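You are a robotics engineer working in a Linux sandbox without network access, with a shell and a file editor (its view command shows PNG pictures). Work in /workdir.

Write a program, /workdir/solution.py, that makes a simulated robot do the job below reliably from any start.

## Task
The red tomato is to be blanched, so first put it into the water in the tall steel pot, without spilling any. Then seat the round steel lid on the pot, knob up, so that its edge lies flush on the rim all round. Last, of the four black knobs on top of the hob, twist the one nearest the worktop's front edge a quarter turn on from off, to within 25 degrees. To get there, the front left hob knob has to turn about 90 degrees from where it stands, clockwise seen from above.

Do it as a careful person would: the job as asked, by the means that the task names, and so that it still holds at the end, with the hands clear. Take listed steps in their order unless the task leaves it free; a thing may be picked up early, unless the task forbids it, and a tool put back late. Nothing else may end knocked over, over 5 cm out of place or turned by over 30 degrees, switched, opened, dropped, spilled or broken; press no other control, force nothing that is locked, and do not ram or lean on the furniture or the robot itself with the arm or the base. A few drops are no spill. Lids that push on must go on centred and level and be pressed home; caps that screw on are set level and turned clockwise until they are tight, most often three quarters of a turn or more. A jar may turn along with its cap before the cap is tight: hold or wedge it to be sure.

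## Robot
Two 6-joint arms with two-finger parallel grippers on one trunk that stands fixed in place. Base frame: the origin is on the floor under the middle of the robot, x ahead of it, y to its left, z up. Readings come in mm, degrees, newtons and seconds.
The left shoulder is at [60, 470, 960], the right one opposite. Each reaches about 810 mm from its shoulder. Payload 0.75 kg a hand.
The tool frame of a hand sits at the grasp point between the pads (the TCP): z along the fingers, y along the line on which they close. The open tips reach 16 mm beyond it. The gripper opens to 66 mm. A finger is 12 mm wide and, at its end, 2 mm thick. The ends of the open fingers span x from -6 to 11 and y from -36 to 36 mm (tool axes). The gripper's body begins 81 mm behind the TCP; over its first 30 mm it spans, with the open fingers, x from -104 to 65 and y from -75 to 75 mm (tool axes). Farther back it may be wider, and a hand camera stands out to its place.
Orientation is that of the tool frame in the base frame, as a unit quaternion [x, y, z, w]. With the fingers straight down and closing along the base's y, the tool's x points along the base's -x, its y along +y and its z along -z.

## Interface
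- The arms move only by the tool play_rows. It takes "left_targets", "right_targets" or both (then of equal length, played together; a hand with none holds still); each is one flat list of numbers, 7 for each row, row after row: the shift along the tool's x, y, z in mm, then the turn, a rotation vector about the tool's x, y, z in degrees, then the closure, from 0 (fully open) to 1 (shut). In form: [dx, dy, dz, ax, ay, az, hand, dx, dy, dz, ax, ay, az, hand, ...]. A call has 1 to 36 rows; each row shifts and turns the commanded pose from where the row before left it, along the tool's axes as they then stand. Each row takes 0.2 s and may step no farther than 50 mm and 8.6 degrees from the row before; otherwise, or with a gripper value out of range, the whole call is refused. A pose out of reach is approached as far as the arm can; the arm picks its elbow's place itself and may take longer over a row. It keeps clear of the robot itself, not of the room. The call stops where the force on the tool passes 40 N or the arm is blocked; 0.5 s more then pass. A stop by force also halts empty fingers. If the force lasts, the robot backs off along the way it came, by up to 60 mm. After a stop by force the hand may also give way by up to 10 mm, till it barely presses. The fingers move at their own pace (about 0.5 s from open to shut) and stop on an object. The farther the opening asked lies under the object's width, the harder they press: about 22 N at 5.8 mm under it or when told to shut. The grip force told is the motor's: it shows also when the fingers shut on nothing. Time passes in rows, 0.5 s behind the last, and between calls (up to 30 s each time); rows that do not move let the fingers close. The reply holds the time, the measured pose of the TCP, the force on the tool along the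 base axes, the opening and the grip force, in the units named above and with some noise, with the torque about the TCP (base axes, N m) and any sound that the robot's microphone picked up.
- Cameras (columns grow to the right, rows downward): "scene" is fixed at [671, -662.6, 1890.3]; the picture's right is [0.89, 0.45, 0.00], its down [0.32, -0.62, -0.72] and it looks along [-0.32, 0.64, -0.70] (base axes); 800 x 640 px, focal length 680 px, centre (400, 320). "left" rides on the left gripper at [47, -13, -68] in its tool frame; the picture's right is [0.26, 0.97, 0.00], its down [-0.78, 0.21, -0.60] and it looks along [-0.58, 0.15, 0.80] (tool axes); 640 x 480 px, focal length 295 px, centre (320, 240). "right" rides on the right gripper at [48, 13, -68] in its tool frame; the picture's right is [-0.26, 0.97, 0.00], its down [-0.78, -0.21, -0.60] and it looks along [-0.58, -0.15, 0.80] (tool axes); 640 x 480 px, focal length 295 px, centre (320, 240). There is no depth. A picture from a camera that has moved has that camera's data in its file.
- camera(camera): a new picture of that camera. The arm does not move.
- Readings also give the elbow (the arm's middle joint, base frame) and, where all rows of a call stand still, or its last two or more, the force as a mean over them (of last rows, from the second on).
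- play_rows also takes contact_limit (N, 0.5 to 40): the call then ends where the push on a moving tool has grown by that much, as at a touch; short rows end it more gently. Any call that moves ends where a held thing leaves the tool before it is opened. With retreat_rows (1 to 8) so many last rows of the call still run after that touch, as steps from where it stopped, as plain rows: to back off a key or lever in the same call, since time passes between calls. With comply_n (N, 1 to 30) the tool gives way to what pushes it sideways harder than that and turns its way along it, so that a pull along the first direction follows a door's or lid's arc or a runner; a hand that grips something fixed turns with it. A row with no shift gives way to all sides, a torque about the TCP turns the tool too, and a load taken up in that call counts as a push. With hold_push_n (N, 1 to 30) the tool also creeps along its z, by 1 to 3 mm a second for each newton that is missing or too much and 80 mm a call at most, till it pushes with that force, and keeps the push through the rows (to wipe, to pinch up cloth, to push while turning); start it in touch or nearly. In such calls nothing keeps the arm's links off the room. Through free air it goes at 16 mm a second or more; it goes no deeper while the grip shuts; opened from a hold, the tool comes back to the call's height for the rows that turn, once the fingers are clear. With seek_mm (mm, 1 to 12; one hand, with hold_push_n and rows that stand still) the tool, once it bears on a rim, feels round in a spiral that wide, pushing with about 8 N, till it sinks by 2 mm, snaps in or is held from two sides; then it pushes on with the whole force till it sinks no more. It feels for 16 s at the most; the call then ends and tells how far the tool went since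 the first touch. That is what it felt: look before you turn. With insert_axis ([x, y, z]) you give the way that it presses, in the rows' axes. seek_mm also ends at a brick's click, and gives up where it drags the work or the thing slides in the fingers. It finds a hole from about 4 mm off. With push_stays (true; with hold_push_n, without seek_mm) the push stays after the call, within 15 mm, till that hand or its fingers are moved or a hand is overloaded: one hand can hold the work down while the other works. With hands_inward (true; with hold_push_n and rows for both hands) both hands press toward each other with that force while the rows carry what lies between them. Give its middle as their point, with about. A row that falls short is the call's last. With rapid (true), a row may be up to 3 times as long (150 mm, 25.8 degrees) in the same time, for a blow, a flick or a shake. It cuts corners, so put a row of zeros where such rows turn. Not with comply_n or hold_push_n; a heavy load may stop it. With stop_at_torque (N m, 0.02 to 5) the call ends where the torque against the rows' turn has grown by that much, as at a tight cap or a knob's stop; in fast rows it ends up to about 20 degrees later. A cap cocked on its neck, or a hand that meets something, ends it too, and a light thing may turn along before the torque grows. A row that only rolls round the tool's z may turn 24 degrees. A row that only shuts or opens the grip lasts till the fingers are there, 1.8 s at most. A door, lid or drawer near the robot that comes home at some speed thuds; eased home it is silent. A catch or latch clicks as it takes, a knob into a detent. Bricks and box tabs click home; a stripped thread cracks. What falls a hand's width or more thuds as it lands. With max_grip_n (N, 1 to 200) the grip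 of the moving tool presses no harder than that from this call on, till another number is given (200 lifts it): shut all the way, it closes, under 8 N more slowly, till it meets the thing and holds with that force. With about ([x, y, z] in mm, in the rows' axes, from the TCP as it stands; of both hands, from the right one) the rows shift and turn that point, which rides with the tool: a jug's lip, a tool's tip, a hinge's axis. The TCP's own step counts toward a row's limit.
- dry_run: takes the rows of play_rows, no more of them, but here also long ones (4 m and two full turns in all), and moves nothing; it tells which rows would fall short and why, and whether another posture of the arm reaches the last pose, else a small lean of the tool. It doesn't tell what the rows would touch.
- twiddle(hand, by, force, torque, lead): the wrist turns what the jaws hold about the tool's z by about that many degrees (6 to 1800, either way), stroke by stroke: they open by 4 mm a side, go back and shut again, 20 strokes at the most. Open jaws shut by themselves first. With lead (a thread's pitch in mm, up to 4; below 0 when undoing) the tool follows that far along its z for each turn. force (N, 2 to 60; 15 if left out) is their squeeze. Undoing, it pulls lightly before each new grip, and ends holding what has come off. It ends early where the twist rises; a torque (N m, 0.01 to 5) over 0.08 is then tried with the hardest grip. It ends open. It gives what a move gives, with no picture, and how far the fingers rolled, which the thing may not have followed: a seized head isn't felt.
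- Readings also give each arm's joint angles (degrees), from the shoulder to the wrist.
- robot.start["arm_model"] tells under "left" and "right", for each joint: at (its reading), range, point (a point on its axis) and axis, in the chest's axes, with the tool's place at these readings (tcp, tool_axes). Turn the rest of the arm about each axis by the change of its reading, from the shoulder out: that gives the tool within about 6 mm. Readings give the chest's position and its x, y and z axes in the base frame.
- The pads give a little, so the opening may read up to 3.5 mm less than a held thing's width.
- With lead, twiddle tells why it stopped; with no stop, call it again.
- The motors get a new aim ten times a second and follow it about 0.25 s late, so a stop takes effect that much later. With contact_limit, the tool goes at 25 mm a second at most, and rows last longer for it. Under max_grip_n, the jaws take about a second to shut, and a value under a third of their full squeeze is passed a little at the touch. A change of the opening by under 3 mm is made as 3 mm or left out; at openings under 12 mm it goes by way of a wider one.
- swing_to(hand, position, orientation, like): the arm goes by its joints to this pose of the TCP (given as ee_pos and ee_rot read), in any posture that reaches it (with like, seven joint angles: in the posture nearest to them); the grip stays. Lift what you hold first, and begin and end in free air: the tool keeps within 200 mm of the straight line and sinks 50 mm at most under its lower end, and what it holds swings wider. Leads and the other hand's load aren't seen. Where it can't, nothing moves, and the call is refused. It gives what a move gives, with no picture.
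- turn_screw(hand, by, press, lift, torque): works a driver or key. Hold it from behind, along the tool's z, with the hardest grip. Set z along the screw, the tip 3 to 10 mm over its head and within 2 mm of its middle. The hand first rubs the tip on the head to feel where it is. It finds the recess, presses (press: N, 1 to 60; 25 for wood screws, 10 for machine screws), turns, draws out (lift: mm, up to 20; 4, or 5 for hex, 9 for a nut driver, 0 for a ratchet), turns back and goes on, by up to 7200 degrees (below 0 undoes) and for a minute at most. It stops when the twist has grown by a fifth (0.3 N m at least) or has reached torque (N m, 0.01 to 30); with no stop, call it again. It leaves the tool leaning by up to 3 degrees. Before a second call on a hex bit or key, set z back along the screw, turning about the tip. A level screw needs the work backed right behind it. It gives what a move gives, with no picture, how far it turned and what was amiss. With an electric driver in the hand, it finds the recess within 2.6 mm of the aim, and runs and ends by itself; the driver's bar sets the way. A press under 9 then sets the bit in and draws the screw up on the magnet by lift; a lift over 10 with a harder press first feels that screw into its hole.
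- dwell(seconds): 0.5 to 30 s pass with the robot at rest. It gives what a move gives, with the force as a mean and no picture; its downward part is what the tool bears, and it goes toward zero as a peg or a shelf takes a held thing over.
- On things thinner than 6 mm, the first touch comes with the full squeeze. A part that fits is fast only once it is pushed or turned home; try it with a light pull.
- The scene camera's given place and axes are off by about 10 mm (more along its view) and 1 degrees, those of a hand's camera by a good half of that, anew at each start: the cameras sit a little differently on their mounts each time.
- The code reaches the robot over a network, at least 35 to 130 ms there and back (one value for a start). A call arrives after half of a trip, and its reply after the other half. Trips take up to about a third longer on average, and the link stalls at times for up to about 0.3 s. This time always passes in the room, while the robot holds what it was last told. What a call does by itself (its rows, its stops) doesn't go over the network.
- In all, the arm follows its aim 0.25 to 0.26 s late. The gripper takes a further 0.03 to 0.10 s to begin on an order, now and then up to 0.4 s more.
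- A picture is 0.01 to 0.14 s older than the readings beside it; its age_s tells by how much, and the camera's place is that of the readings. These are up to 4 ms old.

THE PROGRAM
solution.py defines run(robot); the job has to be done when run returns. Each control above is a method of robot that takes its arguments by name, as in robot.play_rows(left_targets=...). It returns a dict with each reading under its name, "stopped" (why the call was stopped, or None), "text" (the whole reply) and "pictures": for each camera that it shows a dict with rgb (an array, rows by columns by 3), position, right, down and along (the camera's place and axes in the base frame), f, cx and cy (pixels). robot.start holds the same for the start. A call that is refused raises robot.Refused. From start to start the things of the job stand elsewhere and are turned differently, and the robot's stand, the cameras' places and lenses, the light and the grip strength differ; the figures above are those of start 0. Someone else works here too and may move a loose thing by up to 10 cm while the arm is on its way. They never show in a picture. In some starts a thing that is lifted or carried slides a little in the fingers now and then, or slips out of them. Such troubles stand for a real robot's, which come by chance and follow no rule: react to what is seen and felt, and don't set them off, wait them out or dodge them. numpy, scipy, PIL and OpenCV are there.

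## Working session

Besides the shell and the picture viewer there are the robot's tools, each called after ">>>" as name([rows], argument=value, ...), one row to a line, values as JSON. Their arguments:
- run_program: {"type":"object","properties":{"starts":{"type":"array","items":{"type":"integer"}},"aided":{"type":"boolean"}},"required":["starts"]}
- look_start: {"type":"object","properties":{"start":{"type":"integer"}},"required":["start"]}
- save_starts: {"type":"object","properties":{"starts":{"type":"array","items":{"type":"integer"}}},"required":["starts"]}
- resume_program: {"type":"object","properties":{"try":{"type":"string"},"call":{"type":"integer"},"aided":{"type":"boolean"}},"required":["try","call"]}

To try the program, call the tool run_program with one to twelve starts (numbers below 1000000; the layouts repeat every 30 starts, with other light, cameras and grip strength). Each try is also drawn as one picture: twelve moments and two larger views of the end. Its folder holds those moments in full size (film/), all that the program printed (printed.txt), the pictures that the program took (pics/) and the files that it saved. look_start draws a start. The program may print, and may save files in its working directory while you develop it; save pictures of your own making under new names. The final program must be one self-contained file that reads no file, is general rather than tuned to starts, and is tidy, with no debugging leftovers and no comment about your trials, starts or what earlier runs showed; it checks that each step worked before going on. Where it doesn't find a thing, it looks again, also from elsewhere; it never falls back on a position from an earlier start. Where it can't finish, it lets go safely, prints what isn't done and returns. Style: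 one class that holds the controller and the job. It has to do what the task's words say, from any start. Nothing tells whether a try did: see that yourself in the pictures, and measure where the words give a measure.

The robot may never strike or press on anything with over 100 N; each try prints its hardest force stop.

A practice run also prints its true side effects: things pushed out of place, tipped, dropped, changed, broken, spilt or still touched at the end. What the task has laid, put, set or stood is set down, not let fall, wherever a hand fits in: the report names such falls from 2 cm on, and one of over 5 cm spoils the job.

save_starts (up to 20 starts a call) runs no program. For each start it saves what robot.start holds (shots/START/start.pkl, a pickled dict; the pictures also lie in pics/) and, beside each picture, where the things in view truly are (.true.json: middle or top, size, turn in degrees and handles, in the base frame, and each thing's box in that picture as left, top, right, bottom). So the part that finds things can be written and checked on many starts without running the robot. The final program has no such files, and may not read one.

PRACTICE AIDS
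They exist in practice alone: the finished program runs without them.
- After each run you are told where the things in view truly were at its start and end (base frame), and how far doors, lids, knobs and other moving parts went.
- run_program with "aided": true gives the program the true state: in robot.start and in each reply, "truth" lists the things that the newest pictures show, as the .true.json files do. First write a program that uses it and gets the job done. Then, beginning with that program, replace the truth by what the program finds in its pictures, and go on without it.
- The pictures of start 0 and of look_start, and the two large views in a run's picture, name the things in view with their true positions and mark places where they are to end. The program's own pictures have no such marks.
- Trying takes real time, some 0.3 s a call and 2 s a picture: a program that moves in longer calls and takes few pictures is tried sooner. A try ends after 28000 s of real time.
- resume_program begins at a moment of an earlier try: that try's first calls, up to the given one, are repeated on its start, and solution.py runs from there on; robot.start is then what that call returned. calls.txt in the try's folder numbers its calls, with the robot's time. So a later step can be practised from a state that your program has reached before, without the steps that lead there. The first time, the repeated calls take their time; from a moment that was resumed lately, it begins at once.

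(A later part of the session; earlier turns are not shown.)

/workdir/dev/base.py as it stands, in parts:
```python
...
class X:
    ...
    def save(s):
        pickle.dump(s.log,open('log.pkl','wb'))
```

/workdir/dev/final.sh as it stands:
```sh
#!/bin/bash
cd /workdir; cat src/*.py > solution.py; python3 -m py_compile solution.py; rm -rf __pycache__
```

>>> run_program(starts=[750234,75088,900359], aided=true)

```text
start 750234: the program ran to its end; ended at 149 s after 79 calls; force stops 0; side effects: none; picture: runs/025_start750234/film.png
truly, at the start (base frame, mm): tomato middle [294.0, -39.0, 955.0], turned -91.0 degrees; stock pot middle [429.0, 147.0, 1032.0], turned -4.0 degrees; stock pot lid middle [508.0, 449.0, 960.0], turned 70.0 degrees; front left hob knob middle [375.0, -218.0, 945.0], turned to 0.0 degrees (shut 0.0, open 165.0); dial middle [500.0, -400.0, 978.0], turned to 0.0 degrees (shut 0.0, open 355.0); kitchen timer middle [500.0, -400.0, 947.0], turned -90.0 degrees; back left hob knob middle [437.0, -218.0, 945.0], turned to 0.0 degrees (shut 0.0, open 165.0); lower microwave timer dial middle [530.0, 730.0, 1028.0], turned to 0.0 degrees (shut 0.0, open 300.0); back right hob knob middle [499.0, -218.0, 945.0], turned to 0.0 degrees (shut 0.0, open 165.0); front right hob knob middle [561.0, -218.0, 945.0], turned to 0.0 degrees (shut 0.0, open 165.0); oven function dial middle [260.0, 197.0, 836.0], turned to 0.0 degrees (shut 0.0, open 180.0)
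truly, at the end (base frame, mm): stock pot middle [429.0, 147.0, 1032.0], turned -3.0 degrees; stock pot lid middle [428.0, 148.0, 1150.0], turned 31.0 degrees; front left hob knob middle [375.0, -218.0, 945.0], turned to 89.1 degrees (shut 0.0, open 165.0); dial middle [500.0, -400.0, 978.0], turned to 0.0 degrees (shut 0.0, open 355.0); kitchen timer middle [500.0, -400.0, 947.0], turned -90.0 degrees; lower microwave timer dial middle [530.0, 730.0, 1028.0], turned to 0.0 degrees (shut 0.0, open 300.0); back left hob knob middle [437.0, -218.0, 945.0], turned to 0.0 degrees (shut 0.0, open 165.0); back right hob knob middle [499.0, -218.0, 945.0], turned to 0.0 degrees (shut 0.0, open 165.0)
truly, parts that move: front left hob knob turns from 0 (shut) to 165 (open) degrees: 0 at the start, 0 to 89.1 on the way, 89.1 at the end; dial turns from 0 (shut) to 355 (open) degrees: 0 at the start, 0 to 0 on the way, 0 at the end; back left hob knob turns from 0 (shut) to 165 (open) degrees: 0 at the start, 0 to 0 on the way, 0 at the end; lower microwave timer dial turns from 0 (shut) to 300 (open) degrees: 0 at the start, 0 to 0 on the way, 0 at the end; back right hob knob turns from 0 (shut) to 165 (open) degrees: 0 at the start, 0 to 0 on the way, 0 at the end; front right hob knob turns from 0 (shut) to 165 (open) degrees: 0 at the start, 0 to 0 on the way, 0 at the end; oven function dial turns from 0 (shut) to 180 (open) degrees: 0 at the start, 0 to 0 on the way, 0 at the end; lower microwave power dial turns from 0 (shut) to 180 (open) degrees: 180 at the start, 180 to 180 on the way, 180 at the end

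start 75088: the program ran to its end; ended at 202 s after 99 calls; force stops 2, the hardest at 40 N; side effects: none; picture: runs/025_start75088/film.png
truly, at the start (base frame, mm): tomato middle [494.0, -89.0, 955.0], turned -91.0 degrees; stock pot middle [620.0, 133.0, 1032.0], turned 9.0 degrees; stock pot lid middle [613.0, 469.0, 960.0], turned 86.0 degrees; front left hob knob middle [575.0, -268.0, 945.0], turned to 0.0 degrees (shut 0.0, open 165.0); dial middle [700.0, -450.0, 978.0], turned to 0.0 degrees (shut 0.0, open 355.0); back left hob knob middle [637.0, -268.0, 945.0], turned to 0.0 degrees (shut 0.0, open 165.0)
truly, at the end (base frame, mm): stock pot middle [620.0, 133.0, 1032.0], turned 9.0 degrees; stock pot lid middle [619.0, 134.0, 1150.0], turned 53.0 degrees; front left hob knob middle [575.0, -268.0, 945.0], turned to 89.7 degrees (shut 0.0, open 165.0)
truly, parts that move: front left hob knob turns from 0 (shut) to 165 (open) degrees: 0 at the start, 0 to 89.7 on the way, 89.7 at the end; dial turns from 0 (shut) to 355 (open) degrees: 0 at the start, 0 to 0 on the way, 0 at the end; back left hob knob turns from 0 (shut) to 165 (open) degrees: 0 at the start, 0 to 0 on the way, 0 at the end; upper microwave timer dial turns from 0 (shut) to 300 (open) degrees: 0 at the start, 0 to 0 on the way, 0 at the end; lower microwave power dial turns from 0 (shut) to 180 (open) degrees: 180 at the start, 180 to 180 on the way, 180 at the end; upper microwave power dial turns from 0 (shut) to 180 (open) degrees: 180 at the start, 180 to 180 on the way, 180 at the end; lower microwave timer dial turns from 0 (shut) to 300 (open) degrees: 0 at the start, 0 to 0 on the way, 0 at the end; back right hob knob turns from 0 (shut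) to 165 (open) degrees: 0 at the start, 0 to 0 on the way, 0 at the end

start 900359: the program ran to its end; ended at 173 s after 84 calls; force stops 0; side effects: none; picture: runs/025_start900359/film.png
truly, at the start (base frame, mm): tomato middle [494.0, -39.0, 955.0], turned -91.0 degrees; stock pot middle [625.0, 175.0, 1032.0], turned -94.0 degrees; stock pot lid middle [570.0, 480.0, 960.0], turned -90.0 degrees; front left hob knob middle [575.0, -218.0, 945.0], turned to 0.0 degrees (shut 0.0, open 165.0); dial middle [700.0, -400.0, 978.0], turned to 0.0 degrees (shut 0.0, open 355.0)
truly, at the end (base frame, mm): stock pot middle [625.0, 175.0, 1032.0], turned -94.0 degrees; stock pot lid middle [625.0, 175.0, 1150.0], turned -119.0 degrees; front left hob knob middle [575.0, -218.0, 945.0], turned to 89.7 degrees (shut 0.0, open 165.0)
truly, parts that move: front left hob knob turns from 0 (shut) to 165 (open) degrees: 0 at the start, 0 to 89.7 on the way, 89.7 at the end; dial turns from 0 (shut) to 355 (open) degrees: 0 at the start, 0 to 0 on the way, 0 at the end; lower microwave power dial turns from 0 (shut) to 180 (open) degrees: 180 at the start, 180 to 180 on the way, 180 at the end; upper microwave timer dial turns from 0 (shut) to 300 (open) degrees: 0 at the start, 0 to 0 on the way, 0 at the end; back left hob knob turns from 0 (shut) to 165 (open) degrees: 0 at the start, 0 to 0 on the way, 0 at the end; oven function dial turns from 0 (shut) to 180 (open) degrees: 0 at the start, 0 to 0 on the way, 0 at the end; back right hob knob turns from 0 (shut) to 165 (open) degrees: 0 at the start, 0 to 0 on the way, 0 at the end; front right hob knob turns from 0 (shut) to 165 (open) degrees: 0 at the start, 0 to 0 on the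 way, 0 at the end
```

```bash
cd /workdir && ./dev/final.sh && cmp solution.py dev/solution_final.py && echo restored; grep -n -B3 -A3 STOPPED runs/025_start750234/out.txt | cut -c1-200; echo ----; sed -n '/== place_lid/,/== turn_knob/p' runs/025_start750234/out.txt | cut -c1-190
```

```text
restored
----
== place_lid
  45 see scene lid ok 0.64/0.87/0.6 moved [ 1.7 -0.  -0.6] err [ -5.8  -1.4 -19.4] tilt [-0.2  0.1]
  45 see scene pot ok 0.87/0.87/0.5 moved [0.  0.2 0. ] err [  -6.3   -0.8 1126.9]
46 t92 left rows 24 to [ 421.  148. 1206.] tilt 32 miss [ 2.1  0.6 -2.4] F [-14.  15. -18.] w 37.4 
  47 see scene lid ok 0.52/0.82/0.7 moved [-0.   0.3 -0.3] err [ -6.1  -0.7 -19.7] tilt [-0.1  0. ] rel [ 2.6  1.1 33.4]
  47 see scene pot ok 0.30/0.88/0.4 moved [-0.1  0.  -0. ] err [  -6.7   -0.8 1126.9]
  48 see right lid ok 0.59/0.85/1.1 moved [ 0.1 -0.2 -0.3] err [ -6.   -0.9 -21. ] tilt [-0.2 -0.2] rel [ 2.7  0.8 33.2]
  48 see right pot ok 0.33/0.76/0.3 moved [-0.  0. -0.] err [  -6.7   -0.8 1126.8]
49 t96 left rows 5 to [ 420.  148. 1188.] tilt 31 miss [-0.1  0.5  2.5] F [ 18. -16.  13.] w 37.4 
  50 see scene lid ok 0.52/0.83/0.3 moved [ 0.1 -0.1 -0.2] err [ -6.4  -1.5 -20.8] tilt [-0.3  0.3] rel [ 0.3  0.3 19.4]
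  50 see scene pot ok 0.22/0.79/0.3 moved [ 0.   0.1 -0. ] err [  -6.7   -0.7 1126.8]
  51 see right lid ok 0.64/0.84/0.9 moved [-0.4  0.4  0.3] err [ -5.8  -1.1 -20.5] tilt [-0.4  0.1] rel [-0.1  0.7 19.7]
  51 see right pot ok 0.32/0.88/0.1 moved [-0.  0. -0.] err [  -6.7   -0.7 1126.8]
52 t99 left rows 6 to [ 421.  147. 1175.] tilt 32 miss [ 0.3 -0.2  2.2] F [ 17. -18.  11.] w 37.4 
  54 see scene lid ok 0.53/0.84/0.6 moved [ 0.2 -0.2 -0. ] err [ -6.   -0.5 -20.1] tilt [0.1 0.4] rel [-0.1  0.2  4.1]
  55 see right lid ok 0.70/0.82/1.2 moved [-0.1  0.   0. ] err [ -6.1  -0.5 -20.1] tilt [0.  0.2] rel [-0.2  0.3  4.1]
== place_lid -> True
== withdraw left
57 grip left 0.0 65.5 0.0
58 t106 left rows 6 to [ 402.  164. 1214.] tilt 31 miss [ 0.5 -1.2 -1.6] F [ -1.   0. -10.] w 65.5 
== find left lid
59 t110 left rows 15 to [ 311.  226. 1255.] tilt 50 miss [0.5 0.7 1.1] F [10. -6. 13.] w 65.5 
  60 see left lid ok 0.89/0.96/0.4 moved [-1.1  0.9 -0.1] err [ -7.3  -0.5 -19.2] tilt [-0.1 -0. ] rel [-1.5  1.2  4. ]
== lid_is_seated
  61 see scene lid ok 0.42/0.91/1.0 moved [-0.2  0.4 -0.3] err [ -7.4  -0.2 -19.6] tilt [-0.   0.1] rel [-1.3  1.8  3.6]
  62 see right lid ok 0.88/0.88/2.3 moved [ 0.5 -0.5 -0.5] err [ -6.9  -0.7 -20.1] tilt [-0.2  0.1] rel [-0.4  0.8  3. ]
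== lid_is_seated -> True
== turn_knob
```

```bash
cd /workdir && grep -n -B1 -A1 STOPPED runs/025_start75088/out.txt | cut -c1-170; sed -n '/== lid_is_seated/,/== turn_knob/p' runs/025_start900359/out.txt | cut -c1-170; cat > solution.py <<'E'
def run(robot):
    s = robot.start
    print(s.get("stopped"), s.get("clock"), s.get("left_ee_pos"), s.get("left_wrist_force"), s.get("left_opening"))
E
```

```text
37-27 grip left 0.0 65.9 0.1
38:STOPPED 28 stopped in row 9 (left hand): the force on the tool passed i
39-28 t64 left rows 13 to [ 645.  137. 1176.] tilt 59 miss [ -3.8  -3.3 -69.5] F [-30.  17. -13.] w 65.9 FAILED
40:STOPPED 29 stopped in row 6 (left hand): the force on the tool passed i
41-29 t65 left rows 6 to [ 645.  137. 1176.] tilt 59 miss [-4.  -0.1 -5.5] F [-18.  11. -10.] w 65.9 FAILED
== lid_is_seated
  66 see scene lid ok 0.93/0.93/2.1 moved [ 1.4  0.8 -0.4] err [  1.6   8.7 -18.3] tilt [-0.   0.2] rel [-0.2  1.1  4.6]
  67 see right lid ok 0.85/0.89/2.1 moved [-0.2 -0.7 -0.7] err [  1.5   8.1 -19. ] tilt [-0.2  0.1] rel [-0.2  0.2  3.8]
== lid_is_seated -> True
== turn_knob
```

>>> resume_program(try="024_start750234", call=55)

```text
start 750234: the program ran to its end; ended at 100 s after 0 calls; force stops 1, the hardest at 40 N; side effects: stock pot lid is still touched; picture: runs/026_start750234/film.png
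truly, at the start (base frame, mm): tomato middle [294.0, -39.0, 955.0], turned -91.0 degrees; stock pot middle [429.0, 147.0, 1032.0], turned -4.0 degrees; stock pot lid middle [508.0, 449.0, 960.0], turned 70.0 degrees; front left hob knob middle [375.0, -218.0, 945.0], turned to 0.0 degrees (shut 0.0, open 165.0); dial middle [500.0, -400.0, 978.0], turned to 0.0 degrees (shut 0.0, open 355.0); kitchen timer middle [500.0, -400.0, 947.0], turned -90.0 degrees; back left hob knob middle [437.0, -218.0, 945.0], turned to 0.0 degrees (shut 0.0, open 165.0); lower microwave timer dial middle [530.0, 730.0, 1028.0], turned to 0.0 degrees (shut 0.0, open 300.0); back right hob knob middle [499.0, -218.0, 945.0], turned to 0.0 degrees (shut 0.0, open 165.0); front right hob knob middle [561.0, -218.0, 945.0], turned to 0.0 degrees (shut 0.0, open 165.0); oven function dial middle [260.0, 197.0, 836.0], turned to 0.0 degrees (shut 0.0, open 180.0)
truly, at the end (base frame, mm): stock pot middle [429.0, 147.0, 1032.0], turned -3.0 degrees; stock pot lid middle [429.0, 147.0, 1150.0], turned 32.0 degrees; front left hob knob middle [375.0, -218.0, 945.0], turned to 0.0 degrees (shut 0.0, open 165.0); back left hob knob middle [437.0, -218.0, 945.0], turned to 0.0 degrees (shut 0.0, open 165.0); oven glove middle [239.0, 25.0, 767.0], turned -90.0 degrees; back right hob knob middle [499.0, -218.0, 945.0], turned to 0.0 degrees (shut 0.0, open 165.0)
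truly, parts that move: front left hob knob turns from 0 (shut) to 165 (open) degrees: 0 at the start, 0 to 0 on the way, 0 at the end; dial turns from 0 (shut) to 355 (open) degrees: 0 at the start, 0 to 0 on the way, 0 at the end; back left hob knob turns from 0 (shut) to 165 (open) degrees: 0 at the start, 0 to 0 on the way, 0 at the end; lower microwave timer dial turns from 0 (shut) to 300 (open) degrees: 0 at the start, 0 to 0 on the way, 0 at the end; back right hob knob turns from 0 (shut) to 165 (open) degrees: 0 at the start, 0 to 0 on the way, 0 at the end; front right hob knob turns from 0 (shut) to 165 (open) degrees: 0 at the start, 0 to 0 on the way, 0 at the end; oven function dial turns from 0 (shut) to 180 (open) degrees: 0 at the start, 0 to 0 on the way, 0 at the end; oven temperature dial turns from 0 (shut) to 240 (open) degrees: 0 at the start, 0 to 0 on the way, 0 at the end
None 100.0 [425.7, 144.1, 1176.4] [-8.5, 10.2, -3.6] 37.4
```

>>> resume_program(try="024_start750234", call=54)

```text
start 750234: the program ran to its end; ended at 99 s after 0 calls; force stops 1, the hardest at 40 N; side effects: stock pot lid is still touched; picture: runs/027_start750234/film.png
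truly, at the start (base frame, mm): tomato middle [294.0, -39.0, 955.0], turned -91.0 degrees; stock pot middle [429.0, 147.0, 1032.0], turned -4.0 degrees; stock pot lid middle [508.0, 449.0, 960.0], turned 70.0 degrees; front left hob knob middle [375.0, -218.0, 945.0], turned to 0.0 degrees (shut 0.0, open 165.0); dial middle [500.0, -400.0, 978.0], turned to 0.0 degrees (shut 0.0, open 355.0); kitchen timer middle [500.0, -400.0, 947.0], turned -90.0 degrees; back left hob knob middle [437.0, -218.0, 945.0], turned to 0.0 degrees (shut 0.0, open 165.0); lower microwave timer dial middle [530.0, 730.0, 1028.0], turned to 0.0 degrees (shut 0.0, open 300.0); back right hob knob middle [499.0, -218.0, 945.0], turned to 0.0 degrees (shut 0.0, open 165.0); front right hob knob middle [561.0, -218.0, 945.0], turned to 0.0 degrees (shut 0.0, open 165.0); oven function dial middle [260.0, 197.0, 836.0], turned to 0.0 degrees (shut 0.0, open 180.0)
truly, at the end (base frame, mm): stock pot middle [429.0, 147.0, 1032.0], turned -3.0 degrees; stock pot lid middle [429.0, 149.0, 1151.0], turned 32.0 degrees; front left hob knob middle [375.0, -218.0, 945.0], turned to 0.0 degrees (shut 0.0, open 165.0); back left hob knob middle [437.0, -218.0, 945.0], turned to 0.0 degrees (shut 0.0, open 165.0); oven glove middle [239.0, 25.0, 767.0], turned -90.0 degrees; back right hob knob middle [499.0, -218.0, 945.0], turned to 0.0 degrees (shut 0.0, open 165.0)
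truly, parts that move: front left hob knob turns from 0 (shut) to 165 (open) degrees: 0 at the start, 0 to 0 on the way, 0 at the end; dial turns from 0 (shut) to 355 (open) degrees: 0 at the start, 0 to 0 on the way, 0 at the end; back left hob knob turns from 0 (shut) to 165 (open) degrees: 0 at the start, 0 to 0 on the way, 0 at the end; lower microwave timer dial turns from 0 (shut) to 300 (open) degrees: 0 at the start, 0 to 0 on the way, 0 at the end; back right hob knob turns from 0 (shut) to 165 (open) degrees: 0 at the start, 0 to 0 on the way, 0 at the end; front right hob knob turns from 0 (shut) to 165 (open) degrees: 0 at the start, 0 to 0 on the way, 0 at the end; oven function dial turns from 0 (shut) to 180 (open) degrees: 0 at the start, 0 to 0 on the way, 0 at the end; oven temperature dial turns from 0 (shut) to 240 (open) degrees: 0 at the start, 0 to 0 on the way, 0 at the end
None 98.9 [426.3, 145.8, 1177.2] [12.5, -10.2, 9.2] 37.4
```

>>> resume_program(try="024_start750234", call=49)

```text
start 750234: the program ran to its end; ended at 94 s after 0 calls; force stops 1, the hardest at 40 N; side effects: stock pot lid is still touched; picture: runs/028_start750234/film.png
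truly, at the start (base frame, mm): tomato middle [294.0, -39.0, 955.0], turned -91.0 degrees; stock pot middle [429.0, 147.0, 1032.0], turned -4.0 degrees; stock pot lid middle [508.0, 449.0, 960.0], turned 70.0 degrees; front left hob knob middle [375.0, -218.0, 945.0], turned to 0.0 degrees (shut 0.0, open 165.0); dial middle [500.0, -400.0, 978.0], turned to 0.0 degrees (shut 0.0, open 355.0); kitchen timer middle [500.0, -400.0, 947.0], turned -90.0 degrees; back left hob knob middle [437.0, -218.0, 945.0], turned to 0.0 degrees (shut 0.0, open 165.0); lower microwave timer dial middle [530.0, 730.0, 1028.0], turned to 0.0 degrees (shut 0.0, open 300.0); back right hob knob middle [499.0, -218.0, 945.0], turned to 0.0 degrees (shut 0.0, open 165.0); front right hob knob middle [561.0, -218.0, 945.0], turned to 0.0 degrees (shut 0.0, open 165.0); oven function dial middle [260.0, 197.0, 836.0], turned to 0.0 degrees (shut 0.0, open 180.0)
truly, at the end (base frame, mm): stock pot middle [429.0, 147.0, 1032.0], turned -3.0 degrees; stock pot lid middle [428.0, 147.0, 1169.0], turned 31.0 degrees; front left hob knob middle [375.0, -218.0, 945.0], turned to 0.0 degrees (shut 0.0, open 165.0); back left hob knob middle [437.0, -218.0, 945.0], turned to 0.0 degrees (shut 0.0, open 165.0); back right hob knob middle [499.0, -218.0, 945.0], turned to 0.0 degrees (shut 0.0, open 165.0)
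truly, parts that move: front left hob knob turns from 0 (shut) to 165 (open) degrees: 0 at the start, 0 to 0 on the way, 0 at the end; dial turns from 0 (shut) to 355 (open) degrees: 0 at the start, 0 to 0 on the way, 0 at the end; back left hob knob turns from 0 (shut) to 165 (open) degrees: 0 at the start, 0 to 0 on the way, 0 at the end; lower microwave timer dial turns from 0 (shut) to 300 (open) degrees: 0 at the start, 0 to 0 on the way, 0 at the end; back right hob knob turns from 0 (shut) to 165 (open) degrees: 0 at the start, 0 to 0 on the way, 0 at the end; front right hob knob turns from 0 (shut) to 165 (open) degrees: 0 at the start, 0 to 0 on the way, 0 at the end; oven function dial turns from 0 (shut) to 180 (open) degrees: 0 at the start, 0 to 0 on the way, 0 at the end; oven temperature dial turns from 0 (shut) to 240 (open) degrees: 0 at the start, 0 to 0 on the way, 0 at the end
None 93.5 [424.0, 143.8, 1195.3] [16.8, -17.3, 14.0] 37.4
```

>>> resume_program(try="024_start750234", call=44)

```text
start 750234: the program ran to its end; ended at 83 s after 0 calls; force stops 1, the hardest at 40 N; side effects: stock pot lid is still touched; picture: runs/029_start750234/film.png
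truly, at the start (base frame, mm): tomato middle [294.0, -39.0, 955.0], turned -91.0 degrees; stock pot middle [429.0, 147.0, 1032.0], turned -4.0 degrees; stock pot lid middle [508.0, 449.0, 960.0], turned 70.0 degrees; front left hob knob middle [375.0, -218.0, 945.0], turned to 0.0 degrees (shut 0.0, open 165.0); dial middle [500.0, -400.0, 978.0], turned to 0.0 degrees (shut 0.0, open 355.0); kitchen timer middle [500.0, -400.0, 947.0], turned -90.0 degrees; back left hob knob middle [437.0, -218.0, 945.0], turned to 0.0 degrees (shut 0.0, open 165.0); lower microwave timer dial middle [530.0, 730.0, 1028.0], turned to 0.0 degrees (shut 0.0, open 300.0); back right hob knob middle [499.0, -218.0, 945.0], turned to 0.0 degrees (shut 0.0, open 165.0); front right hob knob middle [561.0, -218.0, 945.0], turned to 0.0 degrees (shut 0.0, open 165.0); oven function dial middle [260.0, 197.0, 836.0], turned to 0.0 degrees (shut 0.0, open 180.0)
truly, at the end (base frame, mm): stock pot middle [429.0, 147.0, 1032.0], turned -3.0 degrees; stock pot lid middle [511.0, 450.0, 1038.0], turned 70.0 degrees; front left hob knob middle [375.0, -218.0, 945.0], turned to 0.0 degrees (shut 0.0, open 165.0); lower microwave timer dial middle [530.0, 730.0, 1028.0], turned to 0.0 degrees (shut 0.0, open 300.0); upper microwave timer dial middle [515.0, 759.0, 1280.0], turned to 0.0 degrees (shut 0.0, open 300.0); back left hob knob middle [437.0, -218.0, 945.0], turned to 0.0 degrees (shut 0.0, open 165.0); upper microwave power dial middle [515.0, 759.0, 1362.0], turned to 180.0 degrees (shut 0.0, open 180.0)
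truly, parts that move: front left hob knob turns from 0 (shut) to 165 (open) degrees: 0 at the start, 0 to 0 on the way, 0 at the end; dial turns from 0 (shut) to 355 (open) degrees: 0 at the start, 0 to 0 on the way, 0 at the end; back left hob knob turns from 0 (shut) to 165 (open) degrees: 0 at the start, 0 to 0 on the way, 0 at the end; lower microwave timer dial turns from 0 (shut) to 300 (open) degrees: 0 at the start, 0 to 0 on the way, 0 at the end; back right hob knob turns from 0 (shut) to 165 (open) degrees: 0 at the start, 0 to 0 on the way, 0 at the end; front right hob knob turns from 0 (shut) to 165 (open) degrees: 0 at the start, 0 to 0 on the way, 0 at the end; oven function dial turns from 0 (shut) to 180 (open) degrees: 0 at the start, 0 to 0 on the way, 0 at the end; oven temperature dial turns from 0 (shut) to 240 (open) degrees: 0 at the start, 0 to 0 on the way, 0 at the end
None 82.9 [507.7, 448.2, 1065.0] [1.0, -1.3, -12.7] 37.4
```

>>> resume_program(try="024_start750234", call=25)

```text
start 750234: the program ran to its end; ended at 53 s after 0 calls; force stops 0; side effects: tomato1 is still touched; picture: runs/030_start750234/film.png
truly, at the start (base frame, mm): tomato middle [294.0, -39.0, 955.0], turned -91.0 degrees; stock pot middle [429.0, 147.0, 1032.0], turned -4.0 degrees; stock pot lid middle [508.0, 449.0, 960.0], turned 70.0 degrees; front left hob knob middle [375.0, -218.0, 945.0], turned to 0.0 degrees (shut 0.0, open 165.0); dial middle [500.0, -400.0, 978.0], turned to 0.0 degrees (shut 0.0, open 355.0); kitchen timer middle [500.0, -400.0, 947.0], turned -90.0 degrees; back left hob knob middle [437.0, -218.0, 945.0], turned to 0.0 degrees (shut 0.0, open 165.0); lower microwave timer dial middle [530.0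, 730.0, 1028.0], turned to 0.0 degrees (shut 0.0, open 300.0); back right hob knob middle [499.0, -218.0, 945.0], turned to 0.0 degrees (shut 0.0, open 165.0); front right hob knob middle [561.0, -218.0, 945.0], turned to 0.0 degrees (shut 0.0, open 165.0); oven function dial middle [260.0, 197.0, 836.0], turned to 0.0 degrees (shut 0.0, open 180.0)
truly, at the end (base frame, mm): stock pot middle [429.0, 147.0, 1032.0], turned -3.0 degrees; stock pot lid middle [508.0, 449.0, 960.0], turned 70.0 degrees; front left hob knob middle [375.0, -218.0, 945.0], turned to 0.0 degrees (shut 0.0, open 165.0); dial middle [500.0, -400.0, 978.0], turned to 0.0 degrees (shut 0.0, open 355.0); oven glove middle [239.0, 25.0, 767.0], turned -90.0 degrees; kitchen timer middle [500.0, -400.0, 947.0], turned -90.0 degrees; oven temperature dial middle [260.0, -128.0, 836.0], turned to 0.0 degrees (shut 0.0, open 240.0); back left hob knob middle [437.0, -218.0, 945.0], turned to 0.0 degrees (shut 0.0, open 165.0); back right hob knob middle [499.0, -218.0, 945.0], turned to 0.0 degrees (shut 0.0, open 165.0); front right hob knob middle [561.0, -218.0, 945.0], turned to 0.0 degrees (shut 0.0, open 165.0); upper oven rack middle [505.0, 37.0, 583.0], slid to 0.0 (shut 0.0, open 240.0)
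truly, parts that move: front left hob knob turns from 0 (shut) to 165 (open) degrees: 0 at the start, 0 to 0 on the way, 0 at the end; dial turns from 0 (shut) to 355 (open) degrees: 0 at the start, 0 to 0 on the way, 0 at the end; back left hob knob turns from 0 (shut) to 165 (open) degrees: 0 at the start, 0 to 0 on the way, 0 at the end; lower microwave timer dial turns from 0 (shut) to 300 (open) degrees: 0 at the start, 0 to 0 on the way, 0 at the end; back right hob knob turns from 0 (shut) to 165 (open) degrees: 0 at the start, 0 to 0 on the way, 0 at the end; front right hob knob turns from 0 (shut) to 165 (open) degrees: 0 at the start, 0 to 0 on the way, 0 at the end; oven function dial turns from 0 (shut) to 180 (open) degrees: 0 at the start, 0 to 0 on the way, 0 at the end; oven temperature dial turns from 0 (shut) to 240 (open) degrees: 0 at the start, 0 to 0 on the way, 0 at the end
None 52.6 [436.0, 137.7, 973.8] [3.7, -3.2, 9.6] 55.4
```

>>> resume_program(try="024_start750234", call=42)

```text
start 750234: the program ran to its end; ended at 80 s after 0 calls; force stops 0; side effects: stock pot lid is still touched; picture: runs/031_start750234/film.png
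truly, at the start (base frame, mm): tomato middle [294.0, -39.0, 955.0], turned -91.0 degrees; stock pot middle [429.0, 147.0, 1032.0], turned -4.0 degrees; stock pot lid middle [508.0, 449.0, 960.0], turned 70.0 degrees; front left hob knob middle [375.0, -218.0, 945.0], turned to 0.0 degrees (shut 0.0, open 165.0); dial middle [500.0, -400.0, 978.0], turned to 0.0 degrees (shut 0.0, open 355.0); kitchen timer middle [500.0, -400.0, 947.0], turned -90.0 degrees; back left hob knob middle [437.0, -218.0, 945.0], turned to 0.0 degrees (shut 0.0, open 165.0); lower microwave timer dial middle [530.0, 730.0, 1028.0], turned to 0.0 degrees (shut 0.0, open 300.0); back right hob knob middle [499.0, -218.0, 945.0], turned to 0.0 degrees (shut 0.0, open 165.0); front right hob knob middle [561.0, -218.0, 945.0], turned to 0.0 degrees (shut 0.0, open 165.0); oven function dial middle [260.0, 197.0, 836.0], turned to 0.0 degrees (shut 0.0, open 180.0)
truly, at the end (base frame, mm): tomato middle [439.0, 140.0, 965.0], turned -112.0 degrees; stock pot middle [429.0, 147.0, 1032.0], turned -3.0 degrees; stock pot lid middle [509.0, 450.0, 960.0], turned 70.0 degrees; front left hob knob middle [375.0, -218.0, 945.0], turned to 0.0 degrees (shut 0.0, open 165.0); lower microwave timer dial middle [530.0, 730.0, 1028.0], turned to 0.0 degrees (shut 0.0, open 300.0); lower microwave power dial middle [530.0, 730.0, 1110.0], turned to 180.0 degrees (shut 0.0, open 180.0); back left hob knob middle [437.0, -218.0, 945.0], turned to 0.0 degrees (shut 0.0, open 165.0); upper microwave timer dial middle [515.0, 759.0, 1280.0], turned to 0.0 degrees (shut 0.0, open 300.0)
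truly, parts that move: front left hob knob turns from 0 (shut) to 165 (open) degrees: 0 at the start, 0 to 0 on the way, 0 at the end; dial turns from 0 (shut) to 355 (open) degrees: 0 at the start, 0 to 0 on the way, 0 at the end; back left hob knob turns from 0 (shut) to 165 (open) degrees: 0 at the start, 0 to 0 on the way, 0 at the end; lower microwave timer dial turns from 0 (shut) to 300 (open) degrees: 0 at the start, 0 to 0 on the way, 0 at the end; back right hob knob turns from 0 (shut) to 165 (open) degrees: 0 at the start, 0 to 0 on the way, 0 at the end; front right hob knob turns from 0 (shut) to 165 (open) degrees: 0 at the start, 0 to 0 on the way, 0 at the end; oven function dial turns from 0 (shut) to 180 (open) degrees: 0 at the start, 0 to 0 on the way, 0 at the end; oven temperature dial turns from 0 (shut) to 240 (open) degrees: 0 at the start, 0 to 0 on the way, 0 at the end
None 80.2 [506.8, 447.9, 986.6] [-6.6, 1.0, 2.3] 37.4
```

>>> resume_program(try="024_start750234", call=43)

```text
start 750234: the program ran to its end; ended at 81 s after 0 calls; force stops 0; side effects: stock pot lid is still touched; picture: runs/032_start750234/film.png
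truly, at the start (base frame, mm): tomato middle [294.0, -39.0, 955.0], turned -91.0 degrees; stock pot middle [429.0, 147.0, 1032.0], turned -4.0 degrees; stock pot lid middle [508.0, 449.0, 960.0], turned 70.0 degrees; front left hob knob middle [375.0, -218.0, 945.0], turned to 0.0 degrees (shut 0.0, open 165.0); dial middle [500.0, -400.0, 978.0], turned to 0.0 degrees (shut 0.0, open 355.0); kitchen timer middle [500.0, -400.0, 947.0], turned -90.0 degrees; back left hob knob middle [437.0, -218.0, 945.0], turned to 0.0 degrees (shut 0.0, open 165.0); lower microwave timer dial middle [530.0, 730.0, 1028.0], turned to 0.0 degrees (shut 0.0, open 300.0); back right hob knob middle [499.0, -218.0, 945.0], turned to 0.0 degrees (shut 0.0, open 165.0); front right hob knob middle [561.0, -218.0, 945.0], turned to 0.0 degrees (shut 0.0, open 165.0); oven function dial middle [260.0, 197.0, 836.0], turned to 0.0 degrees (shut 0.0, open 180.0)
truly, at the end (base frame, mm): stock pot middle [429.0, 147.0, 1032.0], turned -3.0 degrees; stock pot lid middle [509.0, 450.0, 960.0], turned 69.0 degrees; front left hob knob middle [375.0, -218.0, 945.0], turned to 0.0 degrees (shut 0.0, open 165.0); lower microwave timer dial middle [530.0, 730.0, 1028.0], turned to 0.0 degrees (shut 0.0, open 300.0); lower microwave power dial middle [530.0, 730.0, 1110.0], turned to 180.0 degrees (shut 0.0, open 180.0); back left hob knob middle [437.0, -218.0, 945.0], turned to 0.0 degrees (shut 0.0, open 165.0); upper microwave timer dial middle [515.0, 759.0, 1280.0], turned to 0.0 degrees (shut 0.0, open 300.0)
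truly, parts that move: front left hob knob turns from 0 (shut) to 165 (open) degrees: 0 at the start, 0 to 0 on the way, 0 at the end; dial turns from 0 (shut) to 355 (open) degrees: 0 at the start, 0 to 0 on the way, 0 at the end; back left hob knob turns from 0 (shut) to 165 (open) degrees: 0 at the start, 0 to 0 on the way, 0 at the end; lower microwave timer dial turns from 0 (shut) to 300 (open) degrees: 0 at the start, 0 to 0 on the way, 0 at the end; back right hob knob turns from 0 (shut) to 165 (open) degrees: 0 at the start, 0 to 0 on the way, 0 at the end; front right hob knob turns from 0 (shut) to 165 (open) degrees: 0 at the start, 0 to 0 on the way, 0 at the end; oven function dial turns from 0 (shut) to 180 (open) degrees: 0 at the start, 0 to 0 on the way, 0 at the end; lower microwave power dial turns from 0 (shut) to 180 (open) degrees: 180 at the start, 180 to 180 on the way, 180 at the end
None 81.2 [507.0, 447.9, 986.8] [-9.3, 0.7, -4.0] 37.4
```

```bash
cd /workdir && ./dev/final.sh && cmp solution.py dev/solution_final.py && cmp solution.py runs/024_start12350/solution.py && echo restored; for s in 57173 75088; do echo $s; awk '{printf "%s:%s:%.1f ", $1,substr($4,1,1),$2-p; p=$2}' runs/024_start$s/calls.txt; echo; done; python3 - <<'E'
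from PIL import Image, ImageDraw
import glob
fs=sorted(glob.glob('runs/024_start900359/pics/*_right.png'))
print(fs)
a=[f for f in fs if int(f.split('/')[-1][:3])>83][0]
b='runs/024_start900359/pics/083_left.png'
S=Image.new('RGB',(1280,960))
S.paste(Image.open(a).convert('RGB'),(0,0)); S.paste(Image.open(b).convert('RGB'),(640,0))
for i,n in enumerate(['064_left','078_left']):
    S.paste(Image.open(f'runs/024_start75088/pics/{n}.png').convert('RGB').resize((400,300)),(i*400,480))
sc=[f for f in sorted(glob.glob('runs/024_start75088/pics/*_scene.png')) if 64<int(f.split('/')[-1][:3])<78]
print(sc)
S.paste(Image.open(sc[0]).convert('RGB').resize((480,384)),(800,480))
S.crop((0,0,1280,864)).save('dev/a.png')
E
```

```text
restored
57173
1:s:4.4 2:c:0.1 3:s:2.3 4:c:0.1 5:p:4.0 6:c:0.1 7:p:3.2 8:c:0.1 9:p:5.8 10:c:0.1 11:p:5.3 12:c:0.1 13:p:2.4 14:c:0.1 15:p:2.3 16:c:0.0 17:p:2.1 18:p:1.0 19:p:2.7 20:p:2.2 21:p:6.5 22:c:0.1 23:c:0.5 24:p:6.4 25:p:1.3 26:p:3.7 27:c:0.1 28:p:2.1 29:c:0.1 30:p:3.9 31:c:0.1 32:p:4.1 33:c:0.1 34:p:3.7 35:c:0.1 36:p:3.1 37:c:0.1 38:p:2.5 39:c:0.1 40:p:2.4 41:p:1.4 42:p:1.0 43:p:2.4 44:p:1.0 45:p:1.7 46:p:4.3 47:c:0.1 48:p:4.9 49:c:0.1 50:p:2.6 51:p:1.0 52:c:0.1 53:p:2.3 54:p:1.5 55:p:1.0 56:p:2.2 57:c:0.1 58:p:7.2 59:c:0.2 60:c:0.6 61:p:2.2 62:p:1.0 63:p:1.0 64:c:0.1 65:c:0.9 66:p:2.2 67:p:1.0 68:c:0.1 69:c:0.6 70:p:1.3 71:p:1.5 72:p:2.0 73:p:4.9 74:c:0.1 75:c:0.4 76:c:0.6 77:p:5.1 78:p:3.8 79:c:0.1 80:p:1.8 81:p:3.6 82:c:0.1 83:p:2.3 84:p:1.4 85:p:4.3 86:p:2.2 87:p:2.0 88:p:1.6 89:p:4.0 90:c:0.1 91:p:1.7 92:p:3.7 
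75088
1:s:4.3 2:c:0.1 3:s:2.4 4:c:0.2 5:p:4.8 6:c:0.1 7:p:3.9 8:c:0.1 9:p:5.5 10:c:0.1 11:p:3.1 12:c:0.1 13:p:4.7 14:c:0.1 15:p:2.3 16:c:0.1 17:p:2.0 18:p:2.3 19:p:2.2 20:p:7.1 21:p:3.0 22:p:3.4 23:c:0.1 24:c:0.5 25:p:5.6 26:p:1.4 27:p:1.3 28:p:2.5 29:p:1.2 30:p:2.1 31:p:1.4 32:c:0.1 33:p:3.8 34:p:3.2 35:p:5.9 36:c:0.0 37:p:3.0 38:c:0.1 39:p:5.2 40:c:0.1 41:p:3.6 42:c:0.1 43:p:3.7 44:c:0.1 45:p:4.0 46:p:1.1 47:p:1.0 48:p:1.0 49:p:1.1 50:c:0.1 51:c:0.8 52:p:2.4 53:p:1.1 54:p:1.0 55:p:1.0 56:p:1.4 57:p:1.0 58:p:2.6 59:p:1.0 60:p:1.6 61:p:2.8 62:c:0.1 63:p:2.9 64:c:0.1 65:p:3.9 66:p:1.0 67:c:0.1 68:c:0.9 69:p:2.5 70:p:1.0 71:p:1.0 72:p:1.0 73:p:1.4 74:p:1.0 75:p:2.3 76:c:0.1 77:p:7.3 78:c:0.1 79:c:0.7 80:p:2.1 81:p:1.0 82:p:1.2 83:c:0.1 84:c:0.8 85:p:1.8 86:p:1.0 87:p:1.0 88:p:1.0 89:p:1.0 90:p:1.0 91:c:0.1 92:c:0.6 93:p:1.5 94:p:1.0 95:p:1.1 96:p:1.0 97:p:1.0 98:p:1.4 99:p:2.0 100:p:5.3 101:c:0.1 102:c:0.4 103:c:0.5 104:p:4.4 105:p:3.8 106:c:0.1 107:p:1.7 108:p:4.6 109:c:0.1 110:p:2.3 111:p:1.5 112:p:4.2 113:p:1.4 114:p:2.0 115:p:1.6 116:p:3.6 117:c:0.1 118:p:1.9 119:p:4.0 
['runs/024_start900359/pics/000_right.png', 'runs/024_start900359/pics/005_right.png', 'runs/024_start900359/pics/048_right.png', 'runs/024_start900359/pics/050_right.png', 'runs/024_start900359/pics/068_right.png', 'runs/024_start900359/pics/071_right.png', 'runs/024_start900359/pics/076_right.png', 'runs/024_start900359/pics/085_right.png', 'runs/024_start900359/pics/089_right.png', 'runs/024_start900359/pics/093_right.png', 'runs/024_start900359/pics/102_right.png']
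['runs/024_start75088/pics/065_scene.png']
```

View /workdir/dev/a.png

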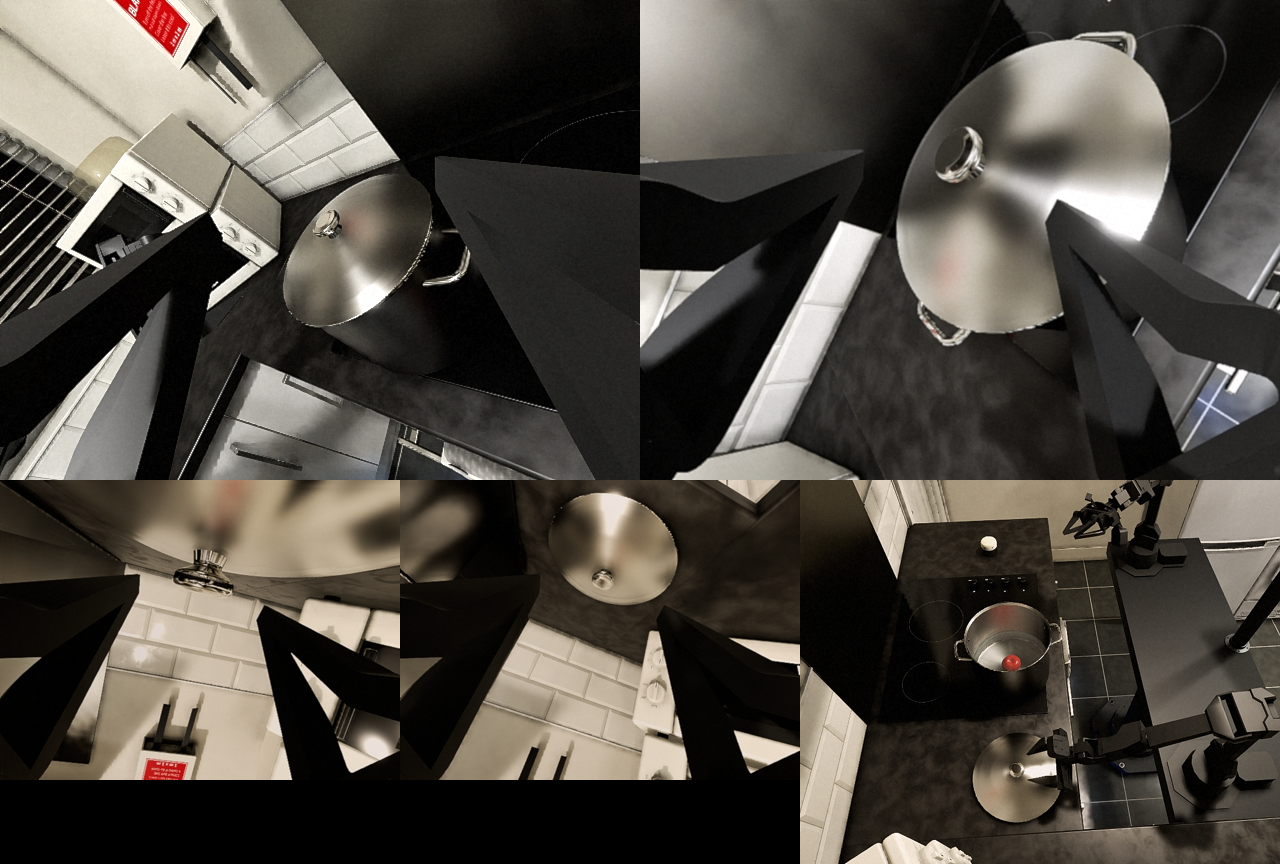

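>>> run_program(starts=[513001,88232,340627,61515])

```text
start 513001: the program ran to its end; ended at 158 s after 82 calls; force stops 0; side effects: none; picture: runs/033_start513001/film.png
truly, at the start (base frame, mm): tomato middle [344.0, 211.0, 955.0], turned -91.0 degrees; stock pot middle [580.0, 417.0, 1032.0], turned -173.0 degrees; stock pot lid middle [499.0, 743.0, 960.0], turned -171.0 degrees; front left hob knob middle [425.0, 32.0, 945.0], turned to 0.0 degrees (shut 0.0, open 165.0); oven function dial middle [310.0, 447.0, 836.0], turned to 0.0 degrees (shut 0.0, open 180.0); oven glove middle [289.0, 275.0, 767.0], turned -90.0 degrees
truly, at the end (base frame, mm): stock pot middle [580.0, 417.0, 1032.0], turned -173.0 degrees; stock pot lid middle [580.0, 417.0, 1150.0], turned 151.0 degrees; front left hob knob middle [425.0, 32.0, 945.0], turned to 90.4 degrees (shut 0.0, open 165.0)
truly, parts that move: front left hob knob turns from 0 (shut) to 165 (open) degrees: 0 at the start, 0 to 90.4 on the way, 90.4 at the end; oven function dial turns from 0 (shut) to 180 (open) degrees: 0 at the start, 0 to 0 on the way, 0 at the end; lower microwave power dial turns from 0 (shut) to 180 (open) degrees: 180 at the start, 180 to 180 on the way, 180 at the end; lower microwave timer dial turns from 0 (shut) to 300 (open) degrees: 0 at the start, 0 to 0 on the way, 0 at the end; back left hob knob turns from 0 (shut) to 165 (open) degrees: 0 at the start, 0 to 0 on the way, 0 at the end; back right hob knob turns from 0 (shut) to 165 (open) degrees: 0 at the start, 0 to 0 on the way, 0 at the end; dial turns from 0 (shut) to 355 (open) degrees: 0 at the start, 0 to 0 on the way, 0 at the end; oven temperature dial turns from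 0 (shut) to 240 (open) degrees: 0 at the start, 0 to 0 on the way, 0 at the end

start 88232: the program ran to its end; ended at 150 s after 84 calls; force stops 0; side effects: none; picture: runs/033_start88232/film.png
truly, at the start (base frame, mm): tomato middle [394.0, -39.0, 955.0], turned -91.0 degrees; stock pot middle [494.0, 161.0, 1032.0], turned -89.0 degrees; stock pot lid middle [513.0, 516.0, 960.0], turned 89.0 degrees; front left hob knob middle [475.0, -218.0, 945.0], turned to 0.0 degrees (shut 0.0, open 165.0); dial middle [600.0, -400.0, 978.0], turned to 0.0 degrees (shut 0.0, open 355.0); kitchen timer middle [600.0, -400.0, 947.0], turned -90.0 degrees; back left hob knob middle [537.0, -218.0, 945.0], turned to 0.0 degrees (shut 0.0, open 165.0); oven function dial middle [360.0, 197.0, 836.0], turned to 0.0 degrees (shut 0.0, open 180.0); back right hob knob middle [599.0, -218.0, 945.0], turned to 0.0 degrees (shut 0.0, open 165.0)
truly, at the end (base frame, mm): stock pot middle [494.0, 161.0, 1032.0], turned -89.0 degrees; stock pot lid middle [494.0, 160.0, 1150.0], turned 48.0 degrees; front left hob knob middle [475.0, -218.0, 945.0], turned to 89.1 degrees (shut 0.0, open 165.0); dial middle [600.0, -400.0, 978.0], turned to 0.0 degrees (shut 0.0, open 355.0); kitchen timer middle [600.0, -400.0, 947.0], turned -90.0 degrees
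truly, parts that move: front left hob knob turns from 0 (shut) to 165 (open) degrees: 0 at the start, 0 to 89.1 on the way, 89.1 at the end; dial turns from 0 (shut) to 355 (open) degrees: 0 at the start, 0 to 0 on the way, 0 at the end; back left hob knob turns from 0 (shut) to 165 (open) degrees: 0 at the start, 0 to 0 on the way, 0 at the end; oven function dial turns from 0 (shut) to 180 (open) degrees: 0 at the start, 0 to 0 on the way, 0 at the end; back right hob knob turns from 0 (shut) to 165 (open) degrees: 0 at the start, 0 to 0 on the way, 0 at the end; lower microwave power dial turns from 0 (shut) to 180 (open) degrees: 180 at the start, 180 to 180 on the way, 180 at the end; upper microwave timer dial turns from 0 (shut) to 300 (open) degrees: 0 at the start, 0 to 0 on the way, 0 at the end; lower microwave timer dial turns from 0 (shut) to 300 (open) degrees: 0 at the start, 0 to 0 on the way, 0 at the end

start 340627: the program ran to its end; ended at 141 s after 80 calls; force stops 0; side effects: none; picture: runs/033_start340627/film.png
truly, at the start (base frame, mm): tomato middle [294.0, -39.0, 955.0], turned -91.0 degrees; stock pot middle [469.0, 200.0, 1032.0], turned -180.0 degrees; stock pot lid middle [379.0, 555.0, 960.0], turned -92.0 degrees; front left hob knob middle [375.0, -218.0, 945.0], turned to 0.0 degrees (shut 0.0, open 165.0); dial middle [500.0, -400.0, 978.0], turned to 0.0 degrees (shut 0.0, open 355.0); kitchen timer middle [500.0, -400.0, 947.0], turned -90.0 degrees; lower microwave power dial middle [530.0, 730.0, 1110.0], turned to 180.0 degrees (shut 0.0, open 180.0); back left hob knob middle [437.0, -218.0, 945.0], turned to 0.0 degrees (shut 0.0, open 165.0); lower microwave timer dial middle [530.0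, 730.0, 1028.0], turned to 0.0 degrees (shut 0.0, open 300.0); upper microwave timer dial middle [515.0, 759.0, 1280.0], turned to 0.0 degrees (shut 0.0, open 300.0); back right hob knob middle [499.0, -218.0, 945.0], turned to 0.0 degrees (shut 0.0, open 165.0); upper microwave power dial middle [515.0, 759.0, 1362.0], turned to 180.0 degrees (shut 0.0, open 180.0); front right hob knob middle [561.0, -218.0, 945.0], turned to 0.0 degrees (shut 0.0, open 165.0); oven function dial middle [260.0, 197.0, 836.0], turned to 0.0 degrees (shut 0.0, open 180.0)
truly, at the end (base frame, mm): stock pot middle [469.0, 200.0, 1032.0], turned -180.0 degrees; stock pot lid middle [469.0, 199.0, 1150.0], turned -138.0 degrees; front left hob knob middle [375.0, -218.0, 945.0], turned to 89.8 degrees (shut 0.0, open 165.0); dial middle [500.0, -400.0, 978.0], turned to 0.0 degrees (shut 0.0, open 355.0); kitchen timer middle [500.0, -400.0, 947.0], turned -90.0 degrees; upper microwave timer dial middle [515.0, 759.0, 1280.0], turned to 0.0 degrees (shut 0.0, open 300.0); lower microwave power dial middle [530.0, 730.0, 1110.0], turned to 180.0 degrees (shut 0.0, open 180.0); upper microwave power dial middle [515.0, 759.0, 1362.0], turned to 180.0 degrees (shut 0.0, open 180.0); lower microwave timer dial middle [530.0, 730.0, 1028.0], turned to 0.0 degrees (shut 0.0, open 300.0); back left hob knob middle [437.0, -218.0, 945.0], turned to 0.0 degrees (shut 0.0, open 165.0); back right hob knob middle [499.0, -218.0, 945.0], turned to 0.0 degrees (shut 0.0, open 165.0)
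truly, parts that move: front left hob knob turns from 0 (shut) to 165 (open) degrees: 0 at the start, 0 to 89.8 on the way, 89.8 at the end; dial turns from 0 (shut) to 355 (open) degrees: 0 at the start, 0 to 0 on the way, 0 at the end; lower microwave power dial turns from 0 (shut) to 180 (open) degrees: 180 at the start, 180 to 180 on the way, 180 at the end; back left hob knob turns from 0 (shut) to 165 (open) degrees: 0 at the start, 0 to 0 on the way, 0 at the end; lower microwave timer dial turns from 0 (shut) to 300 (open) degrees: 0 at the start, 0 to 0 on the way, 0 at the end; upper microwave timer dial turns from 0 (shut) to 300 (open) degrees: 0 at the start, 0 to 0 on the way, 0 at the end; back right hob knob turns from 0 (shut) to 165 (open) degrees: 0 at the start, 0 to 0 on the way, 0 at the end; upper microwave power dial turns from 0 (shut) to 180 (open) degrees: 180 at the start, 180 to 180 on the way, 180 at the end

start 61515: the program ran to its end; ended at 143 s after 79 calls; force stops 0; side effects: tomato1 does not stay where it was left; picture: runs/033_start61515/film.png
truly, at the start (base frame, mm): tomato middle [394.0, -39.0, 955.0], turned -91.0 degrees; stock pot middle [524.0, 155.0, 1032.0], turned -176.0 degrees; stock pot lid middle [538.0, 449.0, 960.0], turned 176.0 degrees; front left hob knob middle [475.0, -218.0, 945.0], turned to 0.0 degrees (shut 0.0, open 165.0); dial middle [600.0, -400.0, 978.0], turned to 0.0 degrees (shut 0.0, open 355.0); kitchen timer middle [600.0, -400.0, 947.0], turned -90.0 degrees; back left hob knob middle [537.0, -218.0, 945.0], turned to 0.0 degrees (shut 0.0, open 165.0); lower microwave power dial middle [630.0, 730.0, 1110.0], turned to 180.0 degrees (shut 0.0, open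 180.0); oven function dial middle [360.0, 197.0, 836.0], turned to 0.0 degrees (shut 0.0, open 180.0); lower microwave timer dial middle [630.0, 730.0, 1028.0], turned to 0.0 degrees (shut 0.0, open 300.0); back right hob knob middle [599.0, -218.0, 945.0], turned to 0.0 degrees (shut 0.0, open 165.0)
truly, at the end (base frame, mm): stock pot middle [524.0, 155.0, 1032.0], turned -176.0 degrees; stock pot lid middle [524.0, 156.0, 1150.0], turned 145.0 degrees; front left hob knob middle [475.0, -218.0, 945.0], turned to 89.5 degrees (shut 0.0, open 165.0); dial middle [600.0, -400.0, 978.0], turned to 0.0 degrees (shut 0.0, open 355.0); kitchen timer middle [600.0, -400.0, 947.0], turned -90.0 degrees
truly, parts that move: front left hob knob turns from 0 (shut) to 165 (open) degrees: 0 at the start, 0 to 89.5 on the way, 89.5 at the end; dial turns from 0 (shut) to 355 (open) degrees: 0 at the start, 0 to 0 on the way, 0 at the end; back left hob knob turns from 0 (shut) to 165 (open) degrees: 0 at the start, 0 to 0 on the way, 0 at the end; lower microwave power dial turns from 0 (shut) to 180 (open) degrees: 180 at the start, 180 to 180 on the way, 180 at the end; oven function dial turns from 0 (shut) to 180 (open) degrees: 0 at the start, 0 to 0 on the way, 0 at the end; lower microwave timer dial turns from 0 (shut) to 300 (open) degrees: 0 at the start, 0 to 0 on the way, 0 at the end; back right hob knob turns from 0 (shut) to 165 (open) degrees: 0 at the start, 0 to 0 on the way, 0 at the end; upper microwave power dial turns from 0 (shut) to 180 (open) degrees: 180 at the start, 180 to 180 on the way, 180 at the end
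```

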